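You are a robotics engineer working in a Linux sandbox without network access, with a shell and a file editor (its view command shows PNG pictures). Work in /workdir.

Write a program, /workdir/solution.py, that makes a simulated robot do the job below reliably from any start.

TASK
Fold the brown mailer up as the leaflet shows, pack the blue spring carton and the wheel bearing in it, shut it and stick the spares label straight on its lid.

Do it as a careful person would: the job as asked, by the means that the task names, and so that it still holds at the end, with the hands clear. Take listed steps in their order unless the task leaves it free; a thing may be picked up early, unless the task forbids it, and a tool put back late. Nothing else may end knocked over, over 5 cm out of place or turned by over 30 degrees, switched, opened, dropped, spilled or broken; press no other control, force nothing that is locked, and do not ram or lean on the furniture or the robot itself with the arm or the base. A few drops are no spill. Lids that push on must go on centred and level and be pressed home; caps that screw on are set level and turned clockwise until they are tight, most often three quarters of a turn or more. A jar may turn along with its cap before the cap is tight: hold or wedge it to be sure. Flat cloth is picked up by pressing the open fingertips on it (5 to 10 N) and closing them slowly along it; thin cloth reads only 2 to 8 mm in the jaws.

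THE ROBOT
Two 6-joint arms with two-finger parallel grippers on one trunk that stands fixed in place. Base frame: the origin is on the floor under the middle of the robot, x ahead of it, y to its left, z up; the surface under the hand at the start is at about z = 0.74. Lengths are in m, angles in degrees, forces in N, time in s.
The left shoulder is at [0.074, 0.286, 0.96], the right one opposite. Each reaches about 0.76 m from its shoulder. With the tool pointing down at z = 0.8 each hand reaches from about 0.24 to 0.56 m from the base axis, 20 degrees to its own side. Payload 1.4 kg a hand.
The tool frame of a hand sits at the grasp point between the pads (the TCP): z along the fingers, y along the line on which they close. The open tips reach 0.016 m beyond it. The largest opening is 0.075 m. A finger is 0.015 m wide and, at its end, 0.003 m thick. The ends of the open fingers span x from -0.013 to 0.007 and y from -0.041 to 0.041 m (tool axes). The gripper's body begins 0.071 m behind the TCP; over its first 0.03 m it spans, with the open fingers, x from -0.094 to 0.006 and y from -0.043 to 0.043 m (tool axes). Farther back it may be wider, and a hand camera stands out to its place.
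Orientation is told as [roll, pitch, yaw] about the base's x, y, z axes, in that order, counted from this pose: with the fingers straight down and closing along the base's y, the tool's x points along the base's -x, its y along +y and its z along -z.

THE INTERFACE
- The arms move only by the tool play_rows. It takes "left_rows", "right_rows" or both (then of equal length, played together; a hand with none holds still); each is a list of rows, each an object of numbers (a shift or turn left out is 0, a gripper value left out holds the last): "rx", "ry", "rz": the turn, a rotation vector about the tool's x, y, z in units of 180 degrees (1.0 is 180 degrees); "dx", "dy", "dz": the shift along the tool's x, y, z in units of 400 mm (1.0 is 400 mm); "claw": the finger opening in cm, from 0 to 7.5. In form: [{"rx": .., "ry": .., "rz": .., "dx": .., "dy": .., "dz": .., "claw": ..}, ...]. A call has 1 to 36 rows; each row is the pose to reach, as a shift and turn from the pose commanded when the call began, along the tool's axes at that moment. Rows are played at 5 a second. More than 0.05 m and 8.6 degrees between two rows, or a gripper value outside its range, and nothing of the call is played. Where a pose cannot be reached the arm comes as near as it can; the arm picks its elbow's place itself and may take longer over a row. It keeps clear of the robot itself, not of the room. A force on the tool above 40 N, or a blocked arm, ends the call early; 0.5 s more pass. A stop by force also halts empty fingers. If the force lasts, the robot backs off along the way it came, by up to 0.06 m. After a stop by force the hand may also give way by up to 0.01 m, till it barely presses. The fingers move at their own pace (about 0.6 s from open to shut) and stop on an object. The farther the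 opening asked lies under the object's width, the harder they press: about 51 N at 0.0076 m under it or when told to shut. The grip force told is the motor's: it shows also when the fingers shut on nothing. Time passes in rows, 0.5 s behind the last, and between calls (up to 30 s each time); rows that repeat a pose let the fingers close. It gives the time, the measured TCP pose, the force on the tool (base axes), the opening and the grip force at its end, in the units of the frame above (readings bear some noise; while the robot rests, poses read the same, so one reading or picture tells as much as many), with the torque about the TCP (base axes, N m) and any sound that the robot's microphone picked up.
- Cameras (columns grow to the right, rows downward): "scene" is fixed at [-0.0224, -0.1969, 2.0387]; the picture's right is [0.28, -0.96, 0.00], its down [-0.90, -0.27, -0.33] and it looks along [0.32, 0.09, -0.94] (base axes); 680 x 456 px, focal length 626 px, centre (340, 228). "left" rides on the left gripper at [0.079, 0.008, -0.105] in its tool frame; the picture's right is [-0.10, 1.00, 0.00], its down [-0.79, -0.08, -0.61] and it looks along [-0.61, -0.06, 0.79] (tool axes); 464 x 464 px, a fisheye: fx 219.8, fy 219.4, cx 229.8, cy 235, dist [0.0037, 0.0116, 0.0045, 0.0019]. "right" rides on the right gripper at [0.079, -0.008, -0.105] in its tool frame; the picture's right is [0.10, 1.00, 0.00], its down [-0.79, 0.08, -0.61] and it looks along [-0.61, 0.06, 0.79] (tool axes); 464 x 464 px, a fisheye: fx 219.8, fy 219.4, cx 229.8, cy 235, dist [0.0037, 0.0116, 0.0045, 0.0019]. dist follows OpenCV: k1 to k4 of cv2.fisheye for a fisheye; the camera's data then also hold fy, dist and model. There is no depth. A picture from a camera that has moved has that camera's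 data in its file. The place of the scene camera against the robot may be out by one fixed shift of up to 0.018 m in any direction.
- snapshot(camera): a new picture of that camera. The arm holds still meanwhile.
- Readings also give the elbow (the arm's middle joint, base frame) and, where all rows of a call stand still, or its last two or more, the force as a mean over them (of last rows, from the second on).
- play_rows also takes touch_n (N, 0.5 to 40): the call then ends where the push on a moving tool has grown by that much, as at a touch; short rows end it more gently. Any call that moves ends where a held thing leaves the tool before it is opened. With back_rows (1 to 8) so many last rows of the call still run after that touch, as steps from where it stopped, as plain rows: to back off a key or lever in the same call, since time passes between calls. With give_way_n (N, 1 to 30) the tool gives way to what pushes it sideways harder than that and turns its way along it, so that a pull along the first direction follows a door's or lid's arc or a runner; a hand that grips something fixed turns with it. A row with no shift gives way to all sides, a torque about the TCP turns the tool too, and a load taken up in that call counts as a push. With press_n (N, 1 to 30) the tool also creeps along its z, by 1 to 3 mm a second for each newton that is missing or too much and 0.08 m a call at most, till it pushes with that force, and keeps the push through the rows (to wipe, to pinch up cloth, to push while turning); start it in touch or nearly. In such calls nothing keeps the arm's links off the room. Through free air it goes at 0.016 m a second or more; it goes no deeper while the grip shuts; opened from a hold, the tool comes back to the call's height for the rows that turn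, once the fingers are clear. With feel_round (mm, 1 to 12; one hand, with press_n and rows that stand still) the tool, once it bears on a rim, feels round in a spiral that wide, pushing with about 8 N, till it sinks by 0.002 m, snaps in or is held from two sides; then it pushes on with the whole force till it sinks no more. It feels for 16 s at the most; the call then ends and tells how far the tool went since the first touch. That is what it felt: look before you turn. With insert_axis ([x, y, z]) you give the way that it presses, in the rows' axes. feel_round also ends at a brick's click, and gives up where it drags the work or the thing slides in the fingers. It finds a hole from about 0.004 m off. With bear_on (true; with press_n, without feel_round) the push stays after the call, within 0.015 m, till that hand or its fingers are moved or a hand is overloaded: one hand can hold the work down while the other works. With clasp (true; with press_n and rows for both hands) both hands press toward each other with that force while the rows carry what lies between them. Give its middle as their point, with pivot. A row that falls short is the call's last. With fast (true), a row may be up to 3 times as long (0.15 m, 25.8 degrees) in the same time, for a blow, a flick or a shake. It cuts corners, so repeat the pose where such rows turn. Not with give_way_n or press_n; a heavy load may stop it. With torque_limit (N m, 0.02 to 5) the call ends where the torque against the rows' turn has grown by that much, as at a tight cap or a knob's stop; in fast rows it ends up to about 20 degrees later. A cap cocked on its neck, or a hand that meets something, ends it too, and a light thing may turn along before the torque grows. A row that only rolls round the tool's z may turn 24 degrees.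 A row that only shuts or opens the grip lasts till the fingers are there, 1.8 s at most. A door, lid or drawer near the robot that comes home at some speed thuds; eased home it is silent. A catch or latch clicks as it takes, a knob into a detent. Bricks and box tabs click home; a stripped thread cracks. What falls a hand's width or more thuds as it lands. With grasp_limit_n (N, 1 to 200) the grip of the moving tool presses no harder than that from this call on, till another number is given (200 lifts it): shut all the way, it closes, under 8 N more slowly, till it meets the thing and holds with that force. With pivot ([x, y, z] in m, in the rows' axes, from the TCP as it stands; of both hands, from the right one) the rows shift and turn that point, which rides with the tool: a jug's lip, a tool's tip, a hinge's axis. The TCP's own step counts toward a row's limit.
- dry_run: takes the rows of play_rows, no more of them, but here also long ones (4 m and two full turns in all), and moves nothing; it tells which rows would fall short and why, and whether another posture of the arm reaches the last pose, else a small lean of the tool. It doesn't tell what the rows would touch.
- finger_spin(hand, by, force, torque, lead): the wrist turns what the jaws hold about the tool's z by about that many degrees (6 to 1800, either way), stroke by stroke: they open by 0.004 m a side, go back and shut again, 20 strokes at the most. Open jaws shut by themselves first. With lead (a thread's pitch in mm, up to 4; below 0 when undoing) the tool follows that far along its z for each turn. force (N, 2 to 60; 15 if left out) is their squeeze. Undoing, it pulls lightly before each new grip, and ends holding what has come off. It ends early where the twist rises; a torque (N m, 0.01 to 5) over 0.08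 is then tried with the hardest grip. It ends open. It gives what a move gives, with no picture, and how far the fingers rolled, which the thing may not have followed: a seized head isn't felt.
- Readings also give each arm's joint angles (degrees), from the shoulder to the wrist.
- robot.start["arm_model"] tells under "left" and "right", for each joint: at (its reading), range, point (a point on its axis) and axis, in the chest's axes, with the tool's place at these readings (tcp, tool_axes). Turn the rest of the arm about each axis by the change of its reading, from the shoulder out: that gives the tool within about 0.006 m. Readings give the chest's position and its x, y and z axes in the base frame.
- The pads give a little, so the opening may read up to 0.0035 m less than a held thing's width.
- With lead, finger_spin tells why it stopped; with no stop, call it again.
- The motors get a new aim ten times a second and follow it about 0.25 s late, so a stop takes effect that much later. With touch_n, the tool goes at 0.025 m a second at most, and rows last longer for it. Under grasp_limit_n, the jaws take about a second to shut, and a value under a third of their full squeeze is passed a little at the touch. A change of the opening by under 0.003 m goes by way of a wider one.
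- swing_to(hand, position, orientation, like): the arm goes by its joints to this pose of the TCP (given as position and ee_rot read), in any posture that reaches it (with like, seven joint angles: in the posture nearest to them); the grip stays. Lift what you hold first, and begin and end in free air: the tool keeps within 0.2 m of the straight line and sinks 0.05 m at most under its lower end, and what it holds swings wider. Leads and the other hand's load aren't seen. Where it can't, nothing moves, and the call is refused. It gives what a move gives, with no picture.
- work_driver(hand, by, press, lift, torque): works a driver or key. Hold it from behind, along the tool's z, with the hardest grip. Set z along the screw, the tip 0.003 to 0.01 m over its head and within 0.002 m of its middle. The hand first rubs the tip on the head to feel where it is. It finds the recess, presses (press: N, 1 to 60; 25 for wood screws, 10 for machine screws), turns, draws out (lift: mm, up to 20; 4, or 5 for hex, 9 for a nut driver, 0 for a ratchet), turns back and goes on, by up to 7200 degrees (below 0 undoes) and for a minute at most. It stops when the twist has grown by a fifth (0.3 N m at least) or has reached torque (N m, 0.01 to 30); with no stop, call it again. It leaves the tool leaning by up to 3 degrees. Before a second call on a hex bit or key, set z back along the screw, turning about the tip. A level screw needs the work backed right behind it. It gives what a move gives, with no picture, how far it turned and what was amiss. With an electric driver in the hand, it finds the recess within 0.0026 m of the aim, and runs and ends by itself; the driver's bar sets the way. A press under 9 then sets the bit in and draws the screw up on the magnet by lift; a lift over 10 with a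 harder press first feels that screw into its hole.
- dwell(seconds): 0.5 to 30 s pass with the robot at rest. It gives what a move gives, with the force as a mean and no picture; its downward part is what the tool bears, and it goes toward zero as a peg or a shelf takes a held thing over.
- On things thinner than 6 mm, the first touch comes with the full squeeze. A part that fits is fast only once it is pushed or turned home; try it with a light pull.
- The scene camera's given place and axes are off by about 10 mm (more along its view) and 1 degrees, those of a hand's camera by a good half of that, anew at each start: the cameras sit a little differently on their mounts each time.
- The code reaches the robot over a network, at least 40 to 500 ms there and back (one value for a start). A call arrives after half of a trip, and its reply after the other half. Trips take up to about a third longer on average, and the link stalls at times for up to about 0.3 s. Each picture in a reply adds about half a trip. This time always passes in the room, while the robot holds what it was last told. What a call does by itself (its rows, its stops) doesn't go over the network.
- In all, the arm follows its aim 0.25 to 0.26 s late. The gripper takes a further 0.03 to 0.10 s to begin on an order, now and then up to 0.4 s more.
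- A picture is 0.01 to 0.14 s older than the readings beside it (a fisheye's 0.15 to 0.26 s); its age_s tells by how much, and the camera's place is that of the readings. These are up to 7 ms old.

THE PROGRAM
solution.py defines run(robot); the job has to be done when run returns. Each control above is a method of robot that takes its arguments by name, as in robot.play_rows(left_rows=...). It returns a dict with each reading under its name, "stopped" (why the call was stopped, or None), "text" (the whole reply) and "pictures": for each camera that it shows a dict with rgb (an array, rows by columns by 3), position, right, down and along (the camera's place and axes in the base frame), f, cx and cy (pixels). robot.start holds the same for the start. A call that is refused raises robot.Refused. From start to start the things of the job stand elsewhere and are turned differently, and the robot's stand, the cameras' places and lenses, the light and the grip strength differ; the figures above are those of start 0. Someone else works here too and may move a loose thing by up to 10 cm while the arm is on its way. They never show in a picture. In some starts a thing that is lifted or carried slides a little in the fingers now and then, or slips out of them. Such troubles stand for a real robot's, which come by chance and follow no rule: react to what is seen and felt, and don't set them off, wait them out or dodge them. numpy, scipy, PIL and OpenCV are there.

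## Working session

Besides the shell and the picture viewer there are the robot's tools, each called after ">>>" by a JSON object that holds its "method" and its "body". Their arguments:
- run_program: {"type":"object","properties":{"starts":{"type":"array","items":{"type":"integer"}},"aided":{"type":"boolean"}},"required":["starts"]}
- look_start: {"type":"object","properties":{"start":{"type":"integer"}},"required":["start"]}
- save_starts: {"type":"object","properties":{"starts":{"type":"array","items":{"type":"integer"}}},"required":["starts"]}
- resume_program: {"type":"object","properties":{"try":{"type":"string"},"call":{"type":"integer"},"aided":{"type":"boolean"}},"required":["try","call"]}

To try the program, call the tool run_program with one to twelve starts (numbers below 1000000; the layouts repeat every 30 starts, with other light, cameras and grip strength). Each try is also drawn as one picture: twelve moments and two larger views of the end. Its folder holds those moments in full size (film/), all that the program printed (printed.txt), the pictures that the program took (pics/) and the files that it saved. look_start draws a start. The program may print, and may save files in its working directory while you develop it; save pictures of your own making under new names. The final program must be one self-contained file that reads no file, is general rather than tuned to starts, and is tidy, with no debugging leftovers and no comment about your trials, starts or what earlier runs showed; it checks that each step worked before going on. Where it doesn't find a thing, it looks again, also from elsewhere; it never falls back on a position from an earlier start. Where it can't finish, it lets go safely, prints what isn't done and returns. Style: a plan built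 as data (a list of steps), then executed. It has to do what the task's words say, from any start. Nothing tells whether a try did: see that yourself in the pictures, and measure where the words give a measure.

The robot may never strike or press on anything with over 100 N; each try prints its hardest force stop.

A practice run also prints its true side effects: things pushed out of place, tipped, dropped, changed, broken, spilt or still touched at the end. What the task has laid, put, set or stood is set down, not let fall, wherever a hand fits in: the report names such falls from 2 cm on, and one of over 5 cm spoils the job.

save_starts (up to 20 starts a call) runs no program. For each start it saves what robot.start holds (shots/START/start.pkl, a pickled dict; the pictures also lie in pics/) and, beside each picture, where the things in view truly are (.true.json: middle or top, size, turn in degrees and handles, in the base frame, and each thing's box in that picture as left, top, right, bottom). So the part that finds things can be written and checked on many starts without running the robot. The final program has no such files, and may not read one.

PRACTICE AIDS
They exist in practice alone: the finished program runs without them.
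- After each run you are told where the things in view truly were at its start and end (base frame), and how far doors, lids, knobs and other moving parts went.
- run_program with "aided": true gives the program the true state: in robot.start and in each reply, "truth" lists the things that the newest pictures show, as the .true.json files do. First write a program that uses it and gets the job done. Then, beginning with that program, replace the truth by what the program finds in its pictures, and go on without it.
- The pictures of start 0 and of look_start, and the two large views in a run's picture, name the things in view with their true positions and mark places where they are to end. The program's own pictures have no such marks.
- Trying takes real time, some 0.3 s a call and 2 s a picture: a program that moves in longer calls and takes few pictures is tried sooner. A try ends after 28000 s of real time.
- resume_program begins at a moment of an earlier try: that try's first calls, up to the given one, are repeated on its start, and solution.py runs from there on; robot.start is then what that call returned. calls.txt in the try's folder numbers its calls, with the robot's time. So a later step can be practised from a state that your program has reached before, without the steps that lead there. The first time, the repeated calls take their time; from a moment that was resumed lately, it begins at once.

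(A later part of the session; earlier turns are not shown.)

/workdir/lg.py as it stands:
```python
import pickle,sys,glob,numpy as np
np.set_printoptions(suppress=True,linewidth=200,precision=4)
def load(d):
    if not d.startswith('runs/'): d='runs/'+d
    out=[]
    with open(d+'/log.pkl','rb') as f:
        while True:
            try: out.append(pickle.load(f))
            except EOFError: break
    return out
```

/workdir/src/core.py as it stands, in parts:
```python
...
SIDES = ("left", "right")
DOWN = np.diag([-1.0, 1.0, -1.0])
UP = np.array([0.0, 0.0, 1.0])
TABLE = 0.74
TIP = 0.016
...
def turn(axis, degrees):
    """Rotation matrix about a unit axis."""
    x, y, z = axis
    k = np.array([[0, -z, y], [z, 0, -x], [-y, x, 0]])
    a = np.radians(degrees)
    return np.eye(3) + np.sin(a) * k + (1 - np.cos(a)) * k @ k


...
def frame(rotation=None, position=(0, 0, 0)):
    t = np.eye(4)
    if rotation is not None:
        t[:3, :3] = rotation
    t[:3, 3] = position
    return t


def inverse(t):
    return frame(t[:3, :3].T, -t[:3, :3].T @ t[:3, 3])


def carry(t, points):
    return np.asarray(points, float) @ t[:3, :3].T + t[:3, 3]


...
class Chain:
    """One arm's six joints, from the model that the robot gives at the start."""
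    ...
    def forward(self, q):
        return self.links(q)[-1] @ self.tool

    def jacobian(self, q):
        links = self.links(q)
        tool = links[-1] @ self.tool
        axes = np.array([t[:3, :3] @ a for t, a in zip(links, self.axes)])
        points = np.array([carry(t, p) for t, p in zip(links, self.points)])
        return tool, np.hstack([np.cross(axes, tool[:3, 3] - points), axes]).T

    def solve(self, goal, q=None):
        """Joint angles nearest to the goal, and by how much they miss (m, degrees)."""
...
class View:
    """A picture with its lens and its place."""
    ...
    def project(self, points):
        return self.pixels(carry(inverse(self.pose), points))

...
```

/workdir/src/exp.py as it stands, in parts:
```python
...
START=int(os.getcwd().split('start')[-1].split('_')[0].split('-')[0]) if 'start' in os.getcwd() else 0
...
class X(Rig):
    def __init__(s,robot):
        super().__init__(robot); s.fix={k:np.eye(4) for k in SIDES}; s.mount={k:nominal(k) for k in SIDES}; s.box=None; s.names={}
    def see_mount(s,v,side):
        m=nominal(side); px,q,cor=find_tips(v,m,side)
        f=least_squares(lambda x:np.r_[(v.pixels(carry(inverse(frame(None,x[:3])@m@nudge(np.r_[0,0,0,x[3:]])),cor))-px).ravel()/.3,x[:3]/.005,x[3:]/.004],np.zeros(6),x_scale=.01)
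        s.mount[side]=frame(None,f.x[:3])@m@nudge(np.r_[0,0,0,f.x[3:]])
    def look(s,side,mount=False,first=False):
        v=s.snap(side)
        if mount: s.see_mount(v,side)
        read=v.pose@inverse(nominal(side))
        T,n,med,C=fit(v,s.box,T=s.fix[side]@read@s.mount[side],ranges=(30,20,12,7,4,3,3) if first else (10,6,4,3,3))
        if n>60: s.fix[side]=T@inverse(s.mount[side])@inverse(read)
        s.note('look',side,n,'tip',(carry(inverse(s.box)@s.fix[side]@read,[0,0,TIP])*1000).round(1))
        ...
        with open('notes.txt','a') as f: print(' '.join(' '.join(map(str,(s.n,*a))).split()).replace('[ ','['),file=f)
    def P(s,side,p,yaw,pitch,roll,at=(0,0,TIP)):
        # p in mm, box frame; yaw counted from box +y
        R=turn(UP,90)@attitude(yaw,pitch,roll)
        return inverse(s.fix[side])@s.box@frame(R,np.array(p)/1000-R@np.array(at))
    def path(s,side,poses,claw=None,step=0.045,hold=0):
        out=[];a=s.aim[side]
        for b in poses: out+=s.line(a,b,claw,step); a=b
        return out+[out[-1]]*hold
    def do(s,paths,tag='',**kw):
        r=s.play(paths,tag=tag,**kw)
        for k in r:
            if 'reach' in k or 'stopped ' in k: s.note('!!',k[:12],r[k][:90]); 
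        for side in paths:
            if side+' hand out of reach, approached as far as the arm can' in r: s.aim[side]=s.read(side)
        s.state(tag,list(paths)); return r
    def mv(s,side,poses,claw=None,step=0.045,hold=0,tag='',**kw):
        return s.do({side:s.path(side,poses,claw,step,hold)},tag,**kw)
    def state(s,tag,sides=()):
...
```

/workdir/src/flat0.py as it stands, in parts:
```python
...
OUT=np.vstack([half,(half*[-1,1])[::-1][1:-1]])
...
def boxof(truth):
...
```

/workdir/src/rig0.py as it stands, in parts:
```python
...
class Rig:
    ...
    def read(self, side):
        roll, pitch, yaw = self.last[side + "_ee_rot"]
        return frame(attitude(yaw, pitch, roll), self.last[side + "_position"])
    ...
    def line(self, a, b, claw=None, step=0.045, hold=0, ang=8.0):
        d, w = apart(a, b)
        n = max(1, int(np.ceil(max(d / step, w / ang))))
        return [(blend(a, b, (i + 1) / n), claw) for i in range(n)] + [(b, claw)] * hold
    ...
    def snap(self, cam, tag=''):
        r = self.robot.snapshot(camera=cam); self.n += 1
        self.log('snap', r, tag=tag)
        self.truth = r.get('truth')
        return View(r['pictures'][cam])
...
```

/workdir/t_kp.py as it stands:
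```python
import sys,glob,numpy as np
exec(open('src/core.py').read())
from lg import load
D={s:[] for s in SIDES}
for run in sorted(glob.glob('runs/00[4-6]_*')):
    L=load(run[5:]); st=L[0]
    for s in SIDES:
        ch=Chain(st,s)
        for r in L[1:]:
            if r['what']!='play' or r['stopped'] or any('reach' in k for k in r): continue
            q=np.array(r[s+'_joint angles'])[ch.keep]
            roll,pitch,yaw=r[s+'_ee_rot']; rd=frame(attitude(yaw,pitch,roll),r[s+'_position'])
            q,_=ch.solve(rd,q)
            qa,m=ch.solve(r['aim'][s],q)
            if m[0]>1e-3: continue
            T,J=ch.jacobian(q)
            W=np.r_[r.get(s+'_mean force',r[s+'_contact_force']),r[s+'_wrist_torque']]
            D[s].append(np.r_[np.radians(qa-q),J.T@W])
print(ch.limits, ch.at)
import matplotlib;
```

```bash
cd /workdir && sed -i '/matplotlib/d' t_kp.py && cat >> t_kp.py <<'E'
A=np.array(D['left']+D['right']); print(A.shape)
for j in range(6):
    x,y=A[:,j],A[:,6+j]
    k=np.polyfit(x,y,1); r=y-np.polyval(k,x)
    ok=np.abs(r)<3*np.median(np.abs(r))*1.5; k=np.polyfit(x[ok],y[ok],1); r=y-np.polyval(k,x)
    print(j,k.round(2),'res',np.std(r[ok]).round(3),'dq pct',np.degrees(np.percentile(x,[2,25,50,75,98])).round(2),'tau',np.percentile(y,[2,25,50,75,98]).round(2))
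E
python t_kp.py 2>&1 | tail -7
```

```text
(533, 12)
0 [-6.44 -0.03] res 0.245 dq pct [-0.59 -0.3   0.04  0.39  2.15] tau [-0.71 -0.14 -0.    0.09  0.73]
1 [-53.37  -0.1 ] res 0.779 dq pct [-2.43 -0.06  0.32  0.84  4.08] tau [-4.92 -0.4  -0.03  0.12  0.66]
2 [-4.13 -0.01] res 0.539 dq pct [-1.65 -0.4   0.06  0.51  4.43] tau [-1.25 -0.33  0.01  0.29  1.34]
3 [-8.8   0.11] res 0.284 dq pct [-4.18 -1.03 -0.25  0.22  1.47] tau [-0.63 -0.01  0.15  0.44  1.43]
4 [-5.52 -0.04] res 0.111 dq pct [-0.85 -0.46 -0.18  0.41  1.31] tau [-0.38 -0.1  -0.01  0.03  0.2 ]
5 [-2.61  0.04] res 0.072 dq pct [-0.86 -0.54 -0.18  0.24  2.68] tau [-0.13 -0.01  0.02  0.08  0.24]
```

```bash
cd /workdir && cat >> t_kp.py <<'E'
im=np.full((500,900,3),255,'u1')
for j in range(6):
    x,y=np.degrees(A[:,j]),-A[:,6+j]; sy=(14 if j<3 else 60)
    ox,oy=150+300*(j%3),125+250*(j//3)
    cv2.line(im,(ox-140,oy),(ox+140,oy),(180,)*3);cv2.line(im,(ox,oy-120),(ox,oy+120),(180,)*3)
    kp=(80,80,80,10,10,10)[j]
    cv2.line(im,(ox-125,int(oy+np.radians(5)*kp*sy)),(ox+125,int(oy-np.radians(5)*kp*sy)),(0,0,255))
    for a,b in zip(x,y):
        if abs(a)<5.8 and abs(b*sy)<124: cv2.circle(im,(int(ox+a*25),int(oy-b*sy)),1,(0,0,0),-1)
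cv2.imwrite('v/a.png',im)
E
python t_kp.py >/dev/null
```

```text
(no output)
```

View /workdir/v/a.png

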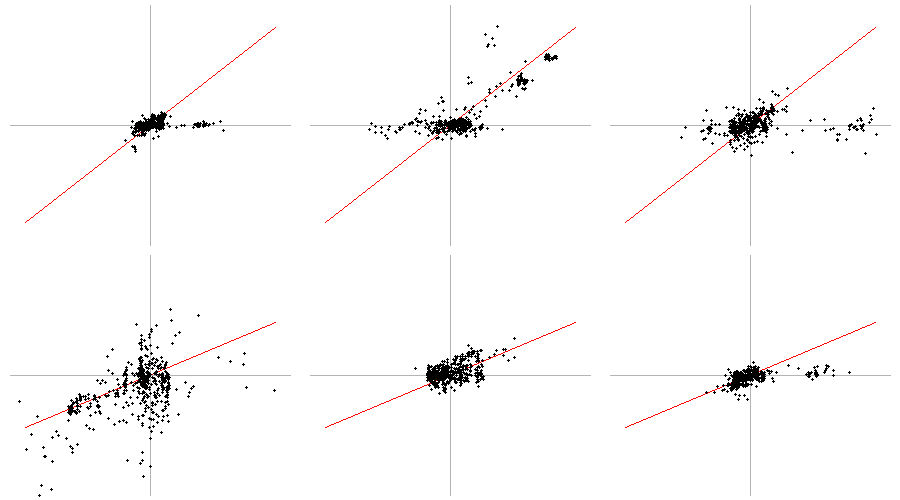

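```bash
cd /workdir && python - <<'E'
s=open('src/exp.py').read()
s=s.replace("s.box=None; s.names={}","s.box=None; s.names={}; s.ch={k:Chain(robot.start,k) for k in SIDES}")
s=s.replace("""at=(0,0,TIP)):""","""at=(0,0,TIP),F=None,M=(0,0,0)):""")
s=s.replace("""        return inverse(s.fix[side])@s.box@frame(R,np.array(p)/1000-R@np.array(at))""",
"""        T=inverse(s.fix[side])@s.box@frame(R,np.array(p)/1000-R@np.array(at))
        if F is None: return T
        ch=s.ch[side]; q,m=ch.solve(T,np.array(s.last[side+'_joint angles'])[ch.keep]); T0,J=ch.jacobian(q)
        f=s.box[:3,:3]@np.array(F,float); W=np.r_[f,np.cross(T[:3,:3]@np.array(at),f)+s.box[:3,:3]@np.array(M,float)]
        return ch.forward(q+np.degrees(J.T@W/np.array([80,80,80,10,10,10])))@inverse(T0)@T
    def ang(s,name):
        for t in s.last.get('truth',[]):
            if t['name']=='brown mailer '+name: return t['now']
        return -99
    def slow(s,side,poses,claw=None,step=0.005,ang=2.5,hold=1,tag='',**kw):
        out=[];a=s.aim[side]
        for b in poses: out+=s.line(a,b,claw,step,ang=ang); a=b
        return s.do({side:out+[out[-1]]*hold},tag,**kw)
    def rebox(s):
        s.box=boxof(s.last['truth'])""")
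open('src/exp.py','w').write(s)
E
cat > src/x4.py <<'E'
def run(robot):
    x=X(robot); x.box=boxof(robot.start['truth']); V=START//30
    for s in SIDES: x.see_mount(View(robot.start['pictures'][s]),s)
    L,R='left','right'; S=np.sin; C=np.cos; rad=np.radians
    def arc(th,r,X=-50): return np.array((X,-56.5-r*C(rad(th)),1.5+r*S(rad(th))-1.5*C(rad(th))))
    rp=lambda p,F=None:x.P(R,p,90,-30,0,at=(0.005,0,TIP),F=F)
    park=frame(DOWN,[0.3,-0.35,0.92])
    x.do({L:x.path(L,[x.P(L,(-50,-90,50),-90,-10,0)]),R:x.path(R,[rp((60,25,50))] if V!=2 else [park],claw=0)})
    x.look(L,first=True)
    if V!=2:
        x.look(R,first=True); x.mv(R,[rp((60,25,12))],hold=1); x.look(R)
        x.slow(R,[rp((60,25,3)),rp((60,25,3),(0,0,-12))],tag='hold'); x.rebox()
    def rad_f(th,f,up=0): return (0,f*C(rad(th))+up*S(rad(th)),-f*S(rad(th))+up*C(rad(th)))
    def pad(pit,roll,g=74): return lambda p,F=None,roll=roll:x.P(L,p,-90,pit,roll,at=(0.004,-g/2000,TIP),F=F)
    def lift(P,push,ths,tag):
        for th in ths:
            x.slow(L,[P(arc(th,59),rad_f(th,push,0.5))],tag=tag+' lift%d'%th)
            if x.ang('front wall')<th*0.2 and th>6: return False
        return True
    def trialA(P,push,press,claw,tag,ths=(4,9,15)):
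        x.mv(L,[P((-50,-121,30)),P((-50,-121,10))],claw=claw,hold=1); x.look(L)
        x.slow(L,[P((-50,-121,0),(0,0,-press))],tag=tag+' down')
        x.slow(L,[P((-50,-115.5,0),(0,push,-press))],tag=tag+' push')
        return lift(P,push,ths,tag)
    def catch(pit,press,sq,tag,yaw=-90,I=(-50,-45.5,3),sgn=1):
        pp=lambda dz,roll,g,F=None:x.P(L,np.add(I,(0,0,dz)),yaw,pit,roll*sgn,at=(0.002,sgn*g/2000,TIP),F=F)
        x.mv(L,[pp(35,3,74),pp(10,3,74)],claw=0.074,hold=1); x.look(L)
        x.slow(L,[pp(0,4,74),pp(0,4,74,(0,0,-press))],tag=tag+' down')
        x.mv(L,[pp(0,4,70,(0,0,-press))],claw=0.0,hold=4,tag=tag+' shut',grasp_limit_n=sq)
        return pp
    def trialB(pit,push,tag,ths=(4,9,15)):
        catch(pit,10,6,tag); g=x.last['left_finger_gap']*1000
        P=pad(pit,4,g)
        x.slow(L,[P((-50,-115.5,0),(0,push,-6))],tag=tag+' bias',claw=0.0,grasp_limit_n=6)
        return lift(P,push,ths,tag),P
    def away(P): x.slow(L,[P(arc(8,59)),P(arc(5,68)),P((-50,-130,30))],step=.012,ang=6,hold=0,tag='away'); x.rebox()
    def bend(P,push):
        lift(P,push,(25,35),'go')
        x.slow(L,[P(arc(45,52)),P(arc(55,45)),P(arc(65,42))],step=.008,tag='65'); x.snap(L)
        x.slow(L,[P(arc(t,42)) for t in (50,35,20)],step=.01,tag='rel')
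        for th in (90,120,150):
            x.slow(L,[P(arc(t,42)) for t in range(th-60,th+1,10)],step=.01,tag=str(th))
            if th==120: x.snap('scene')
            x.slow(L,[P(arc(t,42)) for t in range(th,th-71,-10)],step=.01,tag='rel')
        x.last=robot.dwell(seconds=5); x.state('dwell')
    good=None
    if V in (0,3):
        if V==0: T=[(pad(p,r),push,press,0.074,'p%d r%d %d/%d'%(p,r,push,press)) for p,r,push,press in ((-5,10,7,3),(-25,10,7,3),(-5,25,7,3),(-10,8,12,5),(-10,10,4,1))]
        else:
            def chisel(pit): return lambda p,F=None:x.P(L,p,-180+25,pit,0,at=(0.006,0,TIP),F=F)
            def shut(pit,roll): return lambda p,F=None:x.P(L,p,-90,pit,roll,at=(0.005,0.003,TIP),F=F)
            T=[(shut(-25,0),7,3,0,'shut-25'),(shut(-5,0),7,3,0,'shut-5'),(chisel(-5),7,3,0,'ch-5'),(chisel(-25),7,3,0,'ch-25')]
        for t in T:
            if trialA(*t): good=t
            away(t[0])
        if good and trialA(*good): bend(good[0],good[1])
    if V==1:
        for t in ((-5,6,'B-5/6'),(-20,6,'B-20/6'),(-5,11,'B-5/11')):
            ok,P=trialB(*t)
            if ok: good=t
            away(P)
        if good:
            ok,P=trialB(*good); bend(P,good[1])
    if V==2:
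        for pit,press,sq,tag,yaw,I,sgn,name,top in ((-5,20,14,'C-5',-90,(-50,-44.5,3),1,'front wall',14),(-20,20,14,'C-20',-90,(-50,-44.5,3),1,'front wall',14),(3,25,20,'C3',-90,(-50,-44.5,3),1,'front wall',14),
                (-10,15,8,'ear',0,(-72,-80,3),-1,'left front ear',45),(-10,18,10,'inner',0,(-146,0,3),-1,'left inner wall',45),(-5,22,16,'C-5b',-90,(-30,-44.5,3),1,'front wall',45)):
            pp=catch(pit,press,sq,tag,yaw,I,sgn)
            for roll in (2,8,14,24,34,44):
                if roll>top: break
                x.slow(L,[pp(0,-roll,x.last['left_finger_gap']*1000,(0,0,-press))],tag=tag+' roll%d'%roll)
                if x.last['left_gripper_force']<3 or x.last['left_finger_gap']<0.03: break
            if top>20: x.snap(L)
            x.mv(L,[pp(50,-roll/2,60)],claw=0.074,hold=1,tag='up'); x.rebox()
        x.snap('scene')
E
cat > mk.sh <<'E'
cat src/core.py src/tips.py src/flat0.py src/rig0.py src/exp.py src/$1.py > solution.py; python -c "import ast;ast.parse(open('solution.py').read())"
E
sh mk.sh x4
```

```text
(no output)
```

>>> {"method": "run_program", "body": {"starts": [17,47,77,107], "aided": true}}

```text
start 17: the program ran to its end; ended at 81 s after 41 calls; force stops 0; side effects: sp box is still touched; picture: runs/007_start17/film.png
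truly, at the start (base frame, m): brown mailer middle [0.394, -0.019, 0.741], turned -112.0 degrees; blue spring carton middle [0.547, 0.258, 0.749], turned 174.0 degrees; brown mailer inside top [0.398, -0.021, 0.743], turned -112.0 degrees; wheel bearing middle [0.384, 0.38, 0.748], turned 13.0 degrees; spares label middle [0.322, -0.323, 0.815], turned -96.0 degrees; brown mailer right front ear middle [0.272, -0.094, 0.741], turned to -0.0 degrees (shut 90.0, open 0.0); brown mailer right outer wall middle [0.348, -0.133, 0.741], turned to -0.0 degrees (shut 90.0, open 0.0); brown mailer right wall top middle [0.336, -0.164, 0.741], turned to 0.0 degrees (shut 90.0, open 0.0); brown mailer right inner wall middle [0.324, -0.194, 0.741], turned to 0.0 degrees (shut 90.0, open 0.0); brown mailer front wall middle [0.314, 0.013, 0.741], turned to 0.0 degrees (shut 90.0, open 0.0); brown mailer right back ear middle [0.43, -0.157, 0.741], turned to 0.0 degrees (shut 90.0, open 0.0); label feeder middle [0.36, -0.326, 0.777], turned -96.0 degrees; brown mailer back wall middle [0.474, -0.051, 0.741], turned to -0.0 degrees (shut 90.0, open 0.0); brown mailer left front ear middle [0.358, 0.119, 0.741], turned to -0.0 degrees (shut 90.0, open 0.0); brown mailer right lid wing middle [0.514, -0.179, 0.741], turned to 0.0 degrees (shut 90.0, open 0.0); brown mailer left outer wall middle [0.44, 0.095, 0.741], turned to -0.0 degrees (shut 90.0, open 0.0)
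truly, at the end (base frame, m): brown mailer middle [0.442, -0.042, 0.741], turned -143.0 degrees; blue spring carton middle [0.547, 0.258, 0.749], turned 174.0 degrees; brown mailer inside top [0.445, -0.045, 0.743], turned -143.0 degrees; wheel bearing middle [0.384, 0.38, 0.748], turned 13.0 degrees; spares label middle [0.322, -0.323, 0.815], turned -96.0 degrees; brown mailer right outer wall middle [0.343, -0.115, 0.742], turned to 0.0 degrees (shut 90.0, open 0.0); brown mailer front wall middle [0.391, 0.027, 0.742], turned to 0.1 degrees (shut 90.0, open 0.0); brown mailer right back ear middle [0.4, -0.178, 0.742], turned to 0.1 degrees (shut 90.0, open 0.0); brown mailer left front ear middle [0.484, 0.095, 0.742], turned to 0.0 degrees (shut 90.0, open 0.0); brown mailer right wall top middle [0.317, -0.135, 0.742], turned to -0.0 degrees (shut 90.0, open 0.0); brown mailer back wall middle [0.494, -0.111, 0.741], turned to 0.0 degrees (shut 90.0, open 0.0); brown mailer right front ear middle [0.299, -0.042, 0.742], turned to 0.0 degrees (shut 90.0, open 0.0); brown mailer right inner wall middle [0.291, -0.154, 0.742], turned to -0.0 degrees (shut 90.0, open 0.0); brown mailer left outer wall middle [0.541, 0.032, 0.742], turned to 0.0 degrees (shut 90.0, open 0.0); brown mailer right lid wing middle [0.461, -0.241, 0.742], turned to 0.0 degrees (shut 90.0, open 0.0); brown mailer left wall top middle [0.567, 0.051, 0.742], turned to 0.0 degrees (shut 90.0, open 0.0)
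truly, parts that move: brown mailer right front ear turns from 90 (shut) to 0 (open) degrees: -0 at the start, -0 to 0.1 on the way, 0 at the end; brown mailer right outer wall turns from 90 (shut) to 0 (open) degrees: -0 at the start, -0 to -0 on the way, 0 at the end; brown mailer right wall top turns from 90 (shut) to 0 (open) degrees: 0 at the start, 0 to 0 on the way, -0 at the end; brown mailer right inner wall turns from 90 (shut) to 0 (open) degrees: 0 at the start, 0 to 0 on the way, -0 at the end; brown mailer front wall turns from 90 (shut) to 0 (open) degrees: 0 at the start, 0 to 0.1 on the way, 0.1 at the end; brown mailer right back ear turns from 90 (shut) to 0 (open) degrees: 0 at the start, 0 to 0.1 on the way, 0.1 at the end; brown mailer back wall turns from 90 (shut) to 0 (open) degrees: -0 at the start, -0 to -0 on the way, 0 at the end; brown mailer left front ear turns from 90 (shut) to 0 (open) degrees: -0 at the start, -0 to -0 on the way, 0 at the end

start 47: the program ran to its end; ended at 69 s after 30 calls; force stops 0; side effects: sp box is still touched; picture: runs/007_start47/film.png
truly, at the start (base frame, m): brown mailer middle [0.394, -0.019, 0.741], turned -112.0 degrees; blue spring carton middle [0.547, 0.258, 0.749], turned 174.0 degrees; brown mailer inside top [0.398, -0.021, 0.743], turned -112.0 degrees; wheel bearing middle [0.384, 0.38, 0.748], turned 13.0 degrees; spares label middle [0.322, -0.323, 0.815], turned -96.0 degrees; brown mailer left front ear middle [0.358, 0.119, 0.741], turned to -0.0 degrees (shut 90.0, open 0.0); brown mailer front wall middle [0.314, 0.013, 0.741], turned to 0.0 degrees (shut 90.0, open 0.0); brown mailer left outer wall middle [0.44, 0.095, 0.741], turned to -0.0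 degrees (shut 90.0, open 0.0); brown mailer right front ear middle [0.272, -0.094, 0.741], turned to -0.0 degrees (shut 90.0, open 0.0); brown mailer left wall top middle [0.452, 0.125, 0.741], turned to 0.0 degrees (shut 90.0, open 0.0); brown mailer left inner wall middle [0.464, 0.155, 0.741], turned to 0.0 degrees (shut 90.0, open 0.0); brown mailer right outer wall middle [0.348, -0.133, 0.741], turned to -0.0 degrees (shut 90.0, open 0.0); brown mailer right wall top middle [0.336, -0.164, 0.741], turned to 0.0 degrees (shut 90.0, open 0.0); brown mailer right inner wall middle [0.324, -0.194, 0.741], turned to 0.0 degrees (shut 90.0, open 0.0); brown mailer left back ear middle [0.515, 0.056, 0.741], turned to 0.0 degrees (shut 90.0, open 0.0); brown mailer right back ear middle [0.43, -0.157, 0.741], turned to 0.0 degrees (shut 90.0, open 0.0)
truly, at the end (base frame, m): brown mailer middle [0.458, -0.054, 0.741], turned -152.0 degrees; blue spring carton middle [0.547, 0.258, 0.749], turned 174.0 degrees; brown mailer inside top [0.46, -0.058, 0.743], turned -152.0 degrees; wheel bearing middle [0.384, 0.38, 0.748], turned 13.0 degrees; spares label middle [0.322, -0.323, 0.815], turned -96.0 degrees; brown mailer right outer wall middle [0.35, -0.112, 0.742], turned to 0.0 degrees (shut 90.0, open 0.0); brown mailer front wall middle [0.419, 0.022, 0.742], turned to 0.1 degrees (shut 90.0, open 0.0); brown mailer right back ear middle [0.396, -0.183, 0.742], turned to 0.3 degrees (shut 90.0, open 0.0); brown mailer right wall top middle [0.32, -0.127, 0.742], turned to -0.0 degrees (shut 90.0, open 0.0); brown mailer back wall middle [0.499, -0.131, 0.742], turned to 0.0 degrees (shut 90.0, open 0.0); brown mailer right front ear middle [0.317, -0.033,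 0.742], turned to 0.4 degrees (shut 90.0, open 0.0); brown mailer left front ear middle [0.521, 0.074, 0.742], turned to 0.0 degrees (shut 90.0, open 0.0); brown mailer right inner wall middle [0.292, -0.142, 0.742], turned to -0.0 degrees (shut 90.0, open 0.0); brown mailer right lid wing middle [0.446, -0.254, 0.742], turned to 0.3 degrees (shut 90.0, open 0.0); brown mailer lid middle [0.538, -0.205, 0.742], turned to -0.0 degrees (shut 90.0, open 0.0); brown mailer left outer wall middle [0.567, 0.003, 0.742], turned to 0.1 degrees (shut 90.0, open 0.0)
truly, parts that move: brown mailer left front ear turns from 90 (shut) to 0 (open) degrees: -0 at the start, -0 to -0 on the way, 0 at the end; brown mailer front wall turns from 90 (shut) to 0 (open) degrees: 0 at the start, 0 to 0.6 on the way, 0.1 at the end; brown mailer left outer wall turns from 90 (shut) to 0 (open) degrees: -0 at the start, -0 to 0.2 on the way, 0.1 at the end; brown mailer right front ear turns from 90 (shut) to 0 (open) degrees: -0 at the start, -0 to 0.4 on the way, 0.4 at the end; brown mailer left wall top turns from 90 (shut) to 0 (open) degrees: 0 at the start, -0.1 to 0 on the way, -0 at the end; brown mailer left inner wall turns from 90 (shut) to 0 (open) degrees: 0 at the start, 0 to 0 on the way, 0 at the end; brown mailer right outer wall turns from 90 (shut) to 0 (open) degrees: -0 at the start, -0 to 0.3 on the way, 0 at the end; brown mailer right wall top turns from 90 (shut) to 0 (open) degrees: 0 at the start, 0 to 0 on the way, -0 at the end

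start 77: the program ran to its end; ended at 126 s after 61 calls; force stops 0; side effects: sp box is still touched; sp box front is still touched; picture: runs/007_start77/film.png
truly, at the start (base frame, m): brown mailer middle [0.394, -0.019, 0.741], turned -112.0 degrees; blue spring carton middle [0.547, 0.258, 0.749], turned 174.0 degrees; brown mailer inside top [0.398, -0.021, 0.743], turned -112.0 degrees; wheel bearing middle [0.384, 0.38, 0.748], turned 13.0 degrees; spares label middle [0.322, -0.323, 0.815], turned -96.0 degrees; brown mailer right front ear middle [0.272, -0.094, 0.741], turned to -0.0 degrees (shut 90.0, open 0.0); brown mailer right outer wall middle [0.348, -0.133, 0.741], turned to -0.0 degrees (shut 90.0, open 0.0); brown mailer left front ear middle [0.358, 0.119, 0.741], turned to -0.0 degrees (shut 90.0, open 0.0); brown mailer right wall top middle [0.336, -0.164, 0.741], turned to 0.0 degrees (shut 90.0, open 0.0); brown mailer front wall middle [0.314, 0.013, 0.741], turned to 0.0 degrees (shut 90.0, open 0.0); brown mailer right inner wall middle [0.324, -0.194, 0.741], turned to 0.0 degrees (shut 90.0, open 0.0); brown mailer right back ear middle [0.43, -0.157, 0.741], turned to 0.0 degrees (shut 90.0, open 0.0); brown mailer left outer wall middle [0.44, 0.095, 0.741], turned to -0.0 degrees (shut 90.0, open 0.0); brown mailer back wall middle [0.474, -0.051, 0.741], turned to -0.0 degrees (shut 90.0, open 0.0); brown mailer left wall top middle [0.452, 0.125, 0.741], turned to 0.0 degrees (shut 90.0, open 0.0); brown mailer left inner wall middle [0.464, 0.155, 0.741], turned to 0.0 degrees (shut 90.0, open 0.0)
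truly, at the end (base frame, m): brown mailer middle [0.383, -0.024, 0.742], turned -107.0 degrees; blue spring carton middle [0.547, 0.258, 0.749], turned 174.0 degrees; brown mailer inside top [0.387, -0.025, 0.743], turned -107.0 degrees; wheel bearing middle [0.384, 0.38, 0.748], turned 13.0 degrees; spares label middle [0.322, -0.323, 0.815], turned -96.0 degrees; brown mailer front wall middle [0.302, 0.001, 0.75], turned to 16.9 degrees (shut 90.0, open 0.0); brown mailer left front ear middle [0.338, 0.11, 0.754], turned to 10.1 degrees (shut 90.0, open 0.0); brown mailer left outer wall middle [0.419, 0.094, 0.742], turned to 0.3 degrees (shut 90.0, open 0.0); brown mailer right front ear middle [0.27, -0.109, 0.75], turned to 0.1 degrees (shut 90.0, open 0.0); brown mailer left wall top middle [0.429, 0.125, 0.742], turned to 0.7 degrees (shut 90.0, open 0.0); label feeder middle [0.36, -0.326, 0.777], turned -96.0 degrees; brown mailer back wall middle [0.466, -0.049, 0.742], turned to -0.1 degrees (shut 90.0, open 0.0); brown mailer left inner wall middle [0.438, 0.155, 0.749], turned to 13.5 degrees (shut 90.0, open 0.0); brown mailer right outer wall middle [0.347, -0.141, 0.742], turned to 0.1 degrees (shut 90.0, open 0.0); brown mailer left back ear middle [0.498, 0.062, 0.742], turned to 0.0 degrees (shut 90.0, open 0.0); brown mailer right wall top middle [0.338, -0.173, 0.742], turned to -0.0 degrees (shut 90.0, open 0.0)
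truly, parts that move: brown mailer right front ear turns from 90 (shut) to 0 (open) degrees: -0 at the start, -0 to 0.1 on the way, 0.1 at the end; brown mailer right outer wall turns from 90 (shut) to 0 (open) degrees: -0 at the start, -0 to 0.4 on the way, 0.1 at the end; brown mailer left front ear turns from 90 (shut) to 0 (open) degrees: -0 at the start, -0 to 20.7 on the way, 10.1 at the end; brown mailer right wall top turns from 90 (shut) to 0 (open) degrees: 0 at the start, 0 to 0 on the way, -0 at the end; brown mailer front wall turns from 90 (shut) to 0 (open) degrees: 0 at the start, 0 to 40.8 on the way, 16.9 at the end; brown mailer right inner wall turns from 90 (shut) to 0 (open) degrees: 0 at the start, 0 to 0 on the way, -0 at the end; brown mailer right back ear turns from 90 (shut) to 0 (open) degrees: 0 at the start, 0 to 0 on the way, 0 at the end; brown mailer left outer wall turns from 90 (shut) to 0 (open) degrees: -0 at the start, -0.2 to 0.5 on the way, 0.3 at the end

start 107: the program ran to its end; ended at 47 s after 34 calls; force stops 0; side effects: sp box is still touched; picture: runs/007_start107/film.png
truly, at the start (base frame, m): brown mailer middle [0.394, -0.019, 0.741], turned -112.0 degrees; blue spring carton middle [0.547, 0.258, 0.749], turned 174.0 degrees; brown mailer inside top [0.398, -0.021, 0.743], turned -112.0 degrees; wheel bearing middle [0.384, 0.38, 0.748], turned 13.0 degrees; spares label middle [0.322, -0.323, 0.815], turned -96.0 degrees; brown mailer right outer wall middle [0.348, -0.133, 0.741], turned to -0.0 degrees (shut 90.0, open 0.0); brown mailer right front ear middle [0.272, -0.094, 0.741], turned to -0.0 degrees (shut 90.0, open 0.0); brown mailer right wall top middle [0.336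, -0.164, 0.741], turned to 0.0 degrees (shut 90.0, open 0.0); brown mailer right inner wall middle [0.324, -0.194, 0.741], turned to 0.0 degrees (shut 90.0, open 0.0); brown mailer front wall middle [0.314, 0.013, 0.741], turned to 0.0 degrees (shut 90.0, open 0.0); brown mailer right back ear middle [0.43, -0.157, 0.741], turned to 0.0 degrees (shut 90.0, open 0.0); brown mailer left front ear middle [0.358, 0.119, 0.741], turned to -0.0 degrees (shut 90.0, open 0.0); brown mailer back wall middle [0.474, -0.051, 0.741], turned to -0.0 degrees (shut 90.0, open 0.0); label feeder middle [0.36, -0.326, 0.777], turned -96.0 degrees; brown mailer left inner wall middle [0.464, 0.155, 0.741], turned to 0.0 degrees (shut 90.0, open 0.0); brown mailer left wall top middle [0.452, 0.125, 0.741], turned to 0.0 degrees (shut 90.0, open 0.0)
truly, at the end (base frame, m): brown mailer middle [0.411, -0.024, 0.741], turned -122.0 degrees; blue spring carton middle [0.547, 0.258, 0.749], turned 174.0 degrees; brown mailer inside top [0.414, -0.026, 0.743], turned -122.0 degrees; wheel bearing middle [0.384, 0.38, 0.748], turned 13.0 degrees; spares label middle [0.322, -0.323, 0.815], turned -96.0 degrees; brown mailer right outer wall middle [0.346, -0.128, 0.742], turned to 0.0 degrees (shut 90.0, open 0.0); brown mailer front wall middle [0.338, 0.022, 0.742], turned to 1.0 degrees (shut 90.0, open 0.0); brown mailer right back ear middle [0.422, -0.166, 0.742], turned to 0.1 degrees (shut 90.0, open 0.0); brown mailer back wall middle [0.484, -0.069, 0.742], turned to 0.0 degrees (shut 90.0, open 0.0); brown mailer right wall top middle [0.328, -0.156, 0.742], turned to -0.0 degrees (shut 90.0, open 0.0); brown mailer left front ear middle [0.4, 0.119, 0.742], turned to -0.0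 degrees (shut 90.0, open 0.0); brown mailer right front ear middle [0.278, -0.076, 0.742], turned to 0.0 degrees (shut 90.0, open 0.0); brown mailer right inner wall middle [0.311, -0.183, 0.742], turned to -0.0 degrees (shut 90.0, open 0.0); brown mailer right lid wing middle [0.501, -0.202, 0.742], turned to 0.0 degrees (shut 90.0, open 0.0); brown mailer lid middle [0.555, -0.114, 0.742], turned to -0.0 degrees (shut 90.0, open 0.0); brown mailer left outer wall middle [0.476, 0.081, 0.742], turned to 0.0 degrees (shut 90.0, open 0.0)
truly, parts that move: brown mailer right outer wall turns from 90 (shut) to 0 (open) degrees: -0 at the start, -0 to -0 on the way, 0 at the end; brown mailer right front ear turns from 90 (shut) to 0 (open) degrees: -0 at the start, -0 to -0 on the way, 0 at the end; brown mailer right wall top turns from 90 (shut) to 0 (open) degrees: 0 at the start, 0 to 0 on the way, -0 at the end; brown mailer right inner wall turns from 90 (shut) to 0 (open) degrees: 0 at the start, 0 to 0 on the way, -0 at the end; brown mailer front wall turns from 90 (shut) to 0 (open) degrees: 0 at the start, 0 to 1.5 on the way, 1 at the end; brown mailer right back ear turns from 90 (shut) to 0 (open) degrees: 0 at the start, 0 to 0.1 on the way, 0.1 at the end; brown mailer left front ear turns from 90 (shut) to 0 (open) degrees: -0 at the start, -0 to -0 on the way, -0 at the end; brown mailer back wall turns from 90 (shut) to 0 (open) degrees: -0 at the start, -0 to 0.1 on the way, 0 at the end
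```

```bash
cd /workdir; grep -v look runs/007_start77/notes.txt | cut -c1-130; echo; grep -v look runs/007_start17/notes.txt | head -14| cut -c1-130; echo;  grep -v look runs/007_start107/notes.txt | head -24| cut -c1-130
```

```text
5 C-5 down 11.1 L[-49 -86 2]e[-6 -56 -41]g75/0F[0 3 21] box[0 0 1] -112 0
6 C-5 shut 13.0 L[-50 -90 1]e[-5 -48 -40]g59/11F[0 1 22] box[0 -2 2] -112 0
7 C-5 roll2 15.1 L[-49 -88 6]e[-1 -28 -44]g59/9F[0 -4 22] fw=6 box[0 -2 2] -112 0
8 C-5 roll8 17.0 L[-49 -87 11]e[2 -13 -47]g59/15F[0 -4 22] fw=12 box[0 -2 1] -112 0
9 C-5 roll14 18.9 L[-48 -86 16]e[5 2 -53]g58/14F[1 -4 22] fw=18 box[0 -2 1] -112 0
10 up 20.6 L[-48 -75 59]e[-1 1 1]g74/0F[0 0 0] fw=2 box[0 -2 2] -112 0
13 C-20 down 27.8 L[-51 -89 -2]e[-16 -59 -37]g74/0F[0 3 20] fw=2 box[0 0 2] -112 0
14 C-20 shut 29.7 L[-52 -88 -3]e[-15 -56 -37]g66/10F[0 0 20] fw=2 box[0 -2 2] -112 0
15 C-20 roll2 32.3 L[-53 -86 3]e[-12 -39 -39]g65/12F[1 -1 20] fw=8 box[0 -2 1] -112 0
16 C-20 roll8 34.2 L[-53 -85 8]e[-10 -22 -43]g64/9F[1 -3 21] fw=15 box[0 -2 1] -112 0
17 C-20 roll14 36.6 L[-54 -84 13]e[-6 -5 -48]g63/10F[0 -4 21] fw=20 box[1 -3 1] -113 0
18 up 38.3 L[-51 -75 54]e[1 1 5]g74/0F[0 -1 1] fw=4 box[1 -3 2] -113 0
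21 C3 down 46.1 L[-50 -87 -1]e[6 -61 -49]g73/0F[-2 6 26] fw=4 box[0 0 2] -113 0
22 C3 shut 48.0 L[-50 -91 -2]e[6 -54 -49]g60/14F[-2 1 26] fw=4 box[-1 -4 2] -112 0
23 C3 roll2 50.3 L[-50 -88 4]e[13 -32 -54]g59/16F[-1 -4 27] fw=10 box[-1 -4 2] -112 0
24 C3 roll8 52.2 L[-49 -88 9]e[17 -14 -60]g58/16F[-1 -5 26] fw=16 box[-1 -4 1] -112 0
25 C3 roll14 54.2 L[-49 -87 13]e[21 3 -67]g58/16F[1 -1 27] fw=23 box[-1 -4 1] -112 0
26 up 55.9 L[-49 -75 56]e[1 1 3]g74/0F[0 0 -1] fw=6 box[-1 -3 2] -112 0
29 ear down 63.9 L[-112 -81 4]e[-15 -17 -31]g74/0F[4 -2 18] fw=4 box[1 0 5] -112 3
30 ear shut 65.9 L[-113 -81 4]e[-11 -18 -30]g63/9F[0 -1 18] fw=3 box[-4 0 4] -113 3
31 ear roll2 67.6 L[-111 -81 8]e[-4 -17 -30]g63/9F[-3 -2 19] lfe=6 fw=3 box[-4 0 4] -113 3
32 ear roll8 69.0 L[-111 -81 12]e[0 -16 -31]g63/6F[-3 -1 16] lfe=14 fw=3 box[-4 1 4] -112 3
33 ear roll14 71.1 L[-111 -81 15]e[6 -13 -32]g60/9F[-2 -1 16] lfe=21 fw=3 box[-4 1 4] -112 3
34 ear roll24 73.7 L[-103 -81 18]e[10 -9 -34]g38/0F[0 2 16] lfe=10 fw=2 bw=-1 box[-4 2 4] -111 2
36 up 75.7 L[-104 -80 58]e[2 1 1]g74/0F[1 0 -1] lfe=10 fw=5 box[0 2 2] -109 0
39 inner down 81.9 L[-188 2 2]e[-11 -26 -46]g74/0F[1 -2 18] lfe=10 fw=5 box[0 0 1] -109 0
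40 inner shut 83.8 L[-187 2 2]e[-9 -27 -46]g66/7F[1 -1 18] lfe=10 fw=5 box[-3 0 2] -110 0
41 inner roll2 86.0 L[-185 2 5]e[-4 -28 -44]g65/10F[-1 0 20] liw=2 lwt=3 lfe=10 fw=5 box[-3 0 2] -110 0
42 inner roll8 87.5 L[-185 2 9]e[2 -27 -45]g65/9F[-1 -2 18] liw=6 lwt=6 lfe=10 fw=5 box[-3 0 2] -109 0
43 inner roll14 89.0 L[-184 1 12]e[6 -26 -47]g65/7F[-1 0 19] liw=10 lwt=9 lfe=10 fw=5 box[-4 1 2] -109 0
44 inner roll24 91.2 L[-182 1 19]e[15 -21 -52]g63/6F[-2 0 18] liw=15 lwt=14 lfe=10 fw=5 box[-4 1 2] -109 0
45 inner roll34 93.2 L[-180 2 24]e[25 -16 -60]g58/9F[-1 3 18] liw=31 lwt=8 lfe=10 fw=5 box[-3 1 2] -109 0
46 inner roll44 96.8 L[-163 3 13]e[20 -12 -56]g11/0F[3 5 14] lwt=1 liw=14 lfe=10 fw=5 box[-4 1 2] -109 0
48 up 99.1 L[-171 -1 62]e[-2 1 3]g74/0F[1 5 -1] liw=14 lwt=1 lfe=10 fw=5 box[8 1 2] -107 0
51 C-5b down 108.1 L[-30 -88 -4]e[-11 -51 -42]g74/0F[-1 3 20] fw=5 lfe=10 lwt=1 liw=14 box[1 0 1] -107 0
52 C-5b shut 110.0 L[-29 -86 -4]e[-11 -49 -42]g63/13F[-1 0 21] fw=5 lfe=10 lwt=1 liw=14 box[0 -3 2] -107 0
53 C-5b roll2 112.1 L[-31 -85 0]e[-4 -31 -44]g63/12F[-1 -2 21] fw=11 lfe=10 lwt=1 liw=14 box[0 -3 1] -107 0
54 C-5b roll8 114.5 L[-30 -84 6]e[1 -16 -48]g63/16F[0 -3 22] fw=18 lfe=10 lwt=1 liw=14 box[0 -3 1] -107 0
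55 C-5b roll14 116.4 L[-30 -83 10]e[5 -1 -54]g62/12F[1 -4 22] fw=24 lfe=10 lwt=1 liw=14 box[0 -3 1] -107 0
56 C-5b roll24 119.0 L[-29 -84 18]e[11 26 -68]g56/16F[2 2 23] fw=33 lfe=10 lwt=1 liw=14 box[0 -3 1] -107 0
57 !! left hand ou row 7 (row 7: joint 4 at its end (1 is at the shoulder); short by 0.004 m and 5.0 degrees)
57 C-5b roll34 121.3 L[-29 -82 23]e[0 0 0]g56/15F[2 -2 22] fw=41 lfe=10 lwt=1 liw=14 box[0 -3 1] -107 0
58 !! left hand ou row 2 (row 2: joint 4 at its end (1 is at the shoulder); short by 0.006 m and 1.0 degrees)
58 C-5b roll44 122.7 L[-29 -81 22]e[0 0 0]g56/15F[2 -2 26] fw=41 lfe=10 lwt=1 liw=14 box[0 -3 1] -107 0
60 up 124.8 L[-32 -91 21]e[3 19 44]g74/0F[0 -5 14] fw=17 lfe=10 lwt=1 liw=14 box[0 -3 2] -107 0

6 hold 10.1 R[61 23 3]e[39 -27 -30]g0/42F[-1 1 11] box[0 0 1] -112 0
9 p-5 r10 7/3 down 14.1 L[-47 -89 8]e[0 1 -7]g75/0F[-1 -1 5] box[0 0 1] -112 0
10 p-5 r10 7/3 push 17.9 L[-38 -44 20]e[5 21 8]g75/0F[0 -1 -2] box[-2 16 1] -122 0
11 p-5 r10 7/3 lift4 19.6 L[-40 -43 21]e[6 23 18]g75/0F[1 -1 -4] box[-2 16 1] -122 0
12 p-5 r10 7/3 lift9 20.8 L[-40 -43 21]e[6 23 21]g75/0F[2 1 -6] box[-2 16 1] -122 0
13 away 23.6 L[-48 -93 34]e[1 0 2]g75/0F[1 1 0] box[-2 16 1] -122 0
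16 p-25 r10 7/3 down 27.7 L[-52 -88 10]e[1 0 -9]g75/0F[0 -1 5] box[0 0 1] -122 0
17 p-25 r10 7/3 push 31.8 L[-52 -24 31]e[0 7 2]g75/0F[0 0 0] box[-3 15 1] -132 0
18 p-25 r10 7/3 lift4 33.4 L[-49 -15 42]e[-1 1 2]g75/0F[-1 4 -2] box[-3 15 1] -132 0
19 p-25 r10 7/3 lift9 34.8 L[-50 -16 44]e[0 1 3]g75/0F[0 0 -1] box[-3 15 1] -132 0
20 away 37.6 L[-51 -94 34]e[1 0 3]g75/0F[-1 1 -1] box[-3 15 1] -132 0
23 p-5 r25 7/3 down 42.2 L[-46 -93 17]e[1 -5 -11]g75/0F[1 -2 8] box[0 0 1] -132 0
24 p-5 r25 7/3 push 46.4 L[-43 -33 50]e[0 2 0]g75/0F[0 -1 -1] box[0 0 1] -132 0
25 p-5 r25 7/3 lift4 48.2 L[-44 -25 60]e[0 4 5]g75/0F[0 0 0] box[0 0 1] -132 0

6 hold 9.4 R[60 24 4]e[39 -27 -32]g0/41F[1 -1 12] box[0 0 1] -112 0
9 shut-25 down 12.9 L[-47 -128 1]e[-2 0 -4]g0/42F[0 -2 3] box[0 0 1] -112 0
10 shut-25 push 16.9 L[-39 -58 20]e[-2 2 -1]g0/41F[0 0 0] box[-2 8 1] -117 0
11 shut-25 lift4 18.4 L[-37 -54 26]e[-1 2 3]g0/41F[0 0 -1] box[-2 8 1] -117 0
12 shut-25 lift9 19.5 L[-37 -55 30]e[-2 2 3]g0/42F[0 -1 -2] box[-2 8 1] -117 0
13 away 22.2 L[-46 -133 29]e[1 0 3]g0/42F[-1 2 -3] box[-2 8 1] -117 0
16 shut-5 down 25.7 L[-44 -127 -3]e[0 -1 -2]g0/41F[-1 -2 3] box[0 0 1] -117 0
17 shut-5 push 29.4 L[-49 -105 0]e[14 46 15]g0/41F[-1 -4 -1] fw=2 box[0 6 1] -121 0
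18 shut-5 lift4 31.0 L[-39 -67 12]e[4 12 12]g0/41F[1 0 -2] fw=1 box[-1 9 1] -122 0
19 shut-5 lift9 32.0 L[-37 -61 24]e[2 5 4]g0/41F[0 0 0] fw=1 box[-1 9 1] -122 0
20 away 34.8 L[-47 -134 28]e[2 1 2]g0/41F[0 2 -2] fw=1 box[-1 9 1] -122 0
21 !! left hand ou row 7 (row 7: joint 6 at its end (1 is at the shoulder); short by 0.005 m and 9.0 degrees)
23 !! left hand ou row 1 (row 1: joint 6 at its end (1 is at the shoulder); short by 0.003 m and 2.0 degrees)
23 ch-5 down 38.1 L[-36 -133 32]e[0 0 0]g0/42F[1 0 -1] fw=1 box[0 0 1] -122 0
24 !! left hand ou row 1 (row 1: joint 6 at its end (1 is at the shoulder); short by 0.004 m and 2.0 degrees)
24 ch-5 push 39.0 L[-34 -132 32]e[0 0 0]g0/41F[0 -1 0] fw=1 box[0 0 1] -122 0
25 !! left hand ou row 1 (row 1: joint 6 at its end (1 is at the shoulder); short by 0.004 m and 2.0 degrees)
25 ch-5 lift4 39.9 L[-34 -131 32]e[0 0 0]g0/42F[0 0 0] fw=1 box[0 0 1] -122 0
26 !! left hand ou row 1 (row 1: joint 6 at its end (1 is at the shoulder); short by 0.004 m and 2.0 degrees)
26 ch-5 lift9 40.8 L[-32 -129 32]e[0 0 0]g0/41F[0 1 1] fw=1 box[0 0 1] -122 0
27 !! left hand ou row 1 (row 1: joint 6 at its end (1 is at the shoulder); short by 0.008 m and 6.0 degrees)
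27 away 41.7 L[-32 -129 32]e[0 0 0]g0/41F[0 1 1] fw=1 box[0 0 1] -122 0
28 !! left hand ou row 1 (row 1: joint 6 at its end (1 is at the shoulder); short by 0.006 m and 8.0 degrees)
30 !! left hand ou row 1 (row 1: joint 6 at its end (1 is at the shoulder); short by 0.003 m and 2.0 degrees)
```

```bash
cd /workdir
cat > t_lay.py <<'E'
import pickle,json,sys
exec(open('src/core.py').read()); exec(open('src/flat0.py').read())
tiles=[]
S=3.6e-3; W,H=330,230
def px(p): p=np.asarray(p); return np.c_[(0.62-p[:,1])/S,(0.92-p[:,0])/S]
for k in range(30):
    st=pickle.load(open(f'shots/{k}/start.pkl','rb')); v=View(st['pictures']['scene'])
    u,w=np.meshgrid(np.arange(W),np.arange(H)); P=np.stack([0.92-w*S,0.62-u*S,0*u+TABLE],-1)
    im=np.ascontiguousarray(cv2.remap(v.rgb,*v.project(P).astype('f4').transpose(2,0,1),cv2.INTER_LINEAR)[...,::-1])
    T={}
    import glob
    for f in glob.glob(f'shots/{k}/pics/*.true.json'):
        for t in json.load(open(f))['things']: T[t['name']]=t
    b=boxof(list(T.values()))
    cv2.polylines(im,[px(carry(b,np.c_[OUT,0*OUT[:,0]])).astype('i4')],True,(0,0,255),1)
    for n,c in (('blue spring carton',(255,0,0)),('wheel bearing',(0,140,255)),('spares label',(0,255,0))):
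        if n not in T: continue
        t=T[n]; sz=np.array(t['size'])/2; f=frame(turn(UP,t['yaw']),t['centre'])
        cv2.polylines(im,[px(carry(f,np.array([[1,1,0],[1,-1,0],[-1,-1,0],[-1,1,0]])*sz)).astype('i4')],True,c,2)
    cv2.drawMarker(im,tuple(px([[0.4,0]])[0].astype(int).tolist()),(255,0,255),0,10)
    cv2.putText(im,str(k),(2,14),0,.55,(255,255,255),2)
    tiles.append(im)
cv2.imwrite('v/a.png',np.vstack([np.hstack(tiles[i*5:i*5+5]) for i in range(6)]))
E
python t_lay.py
```

```text
(no output)
```

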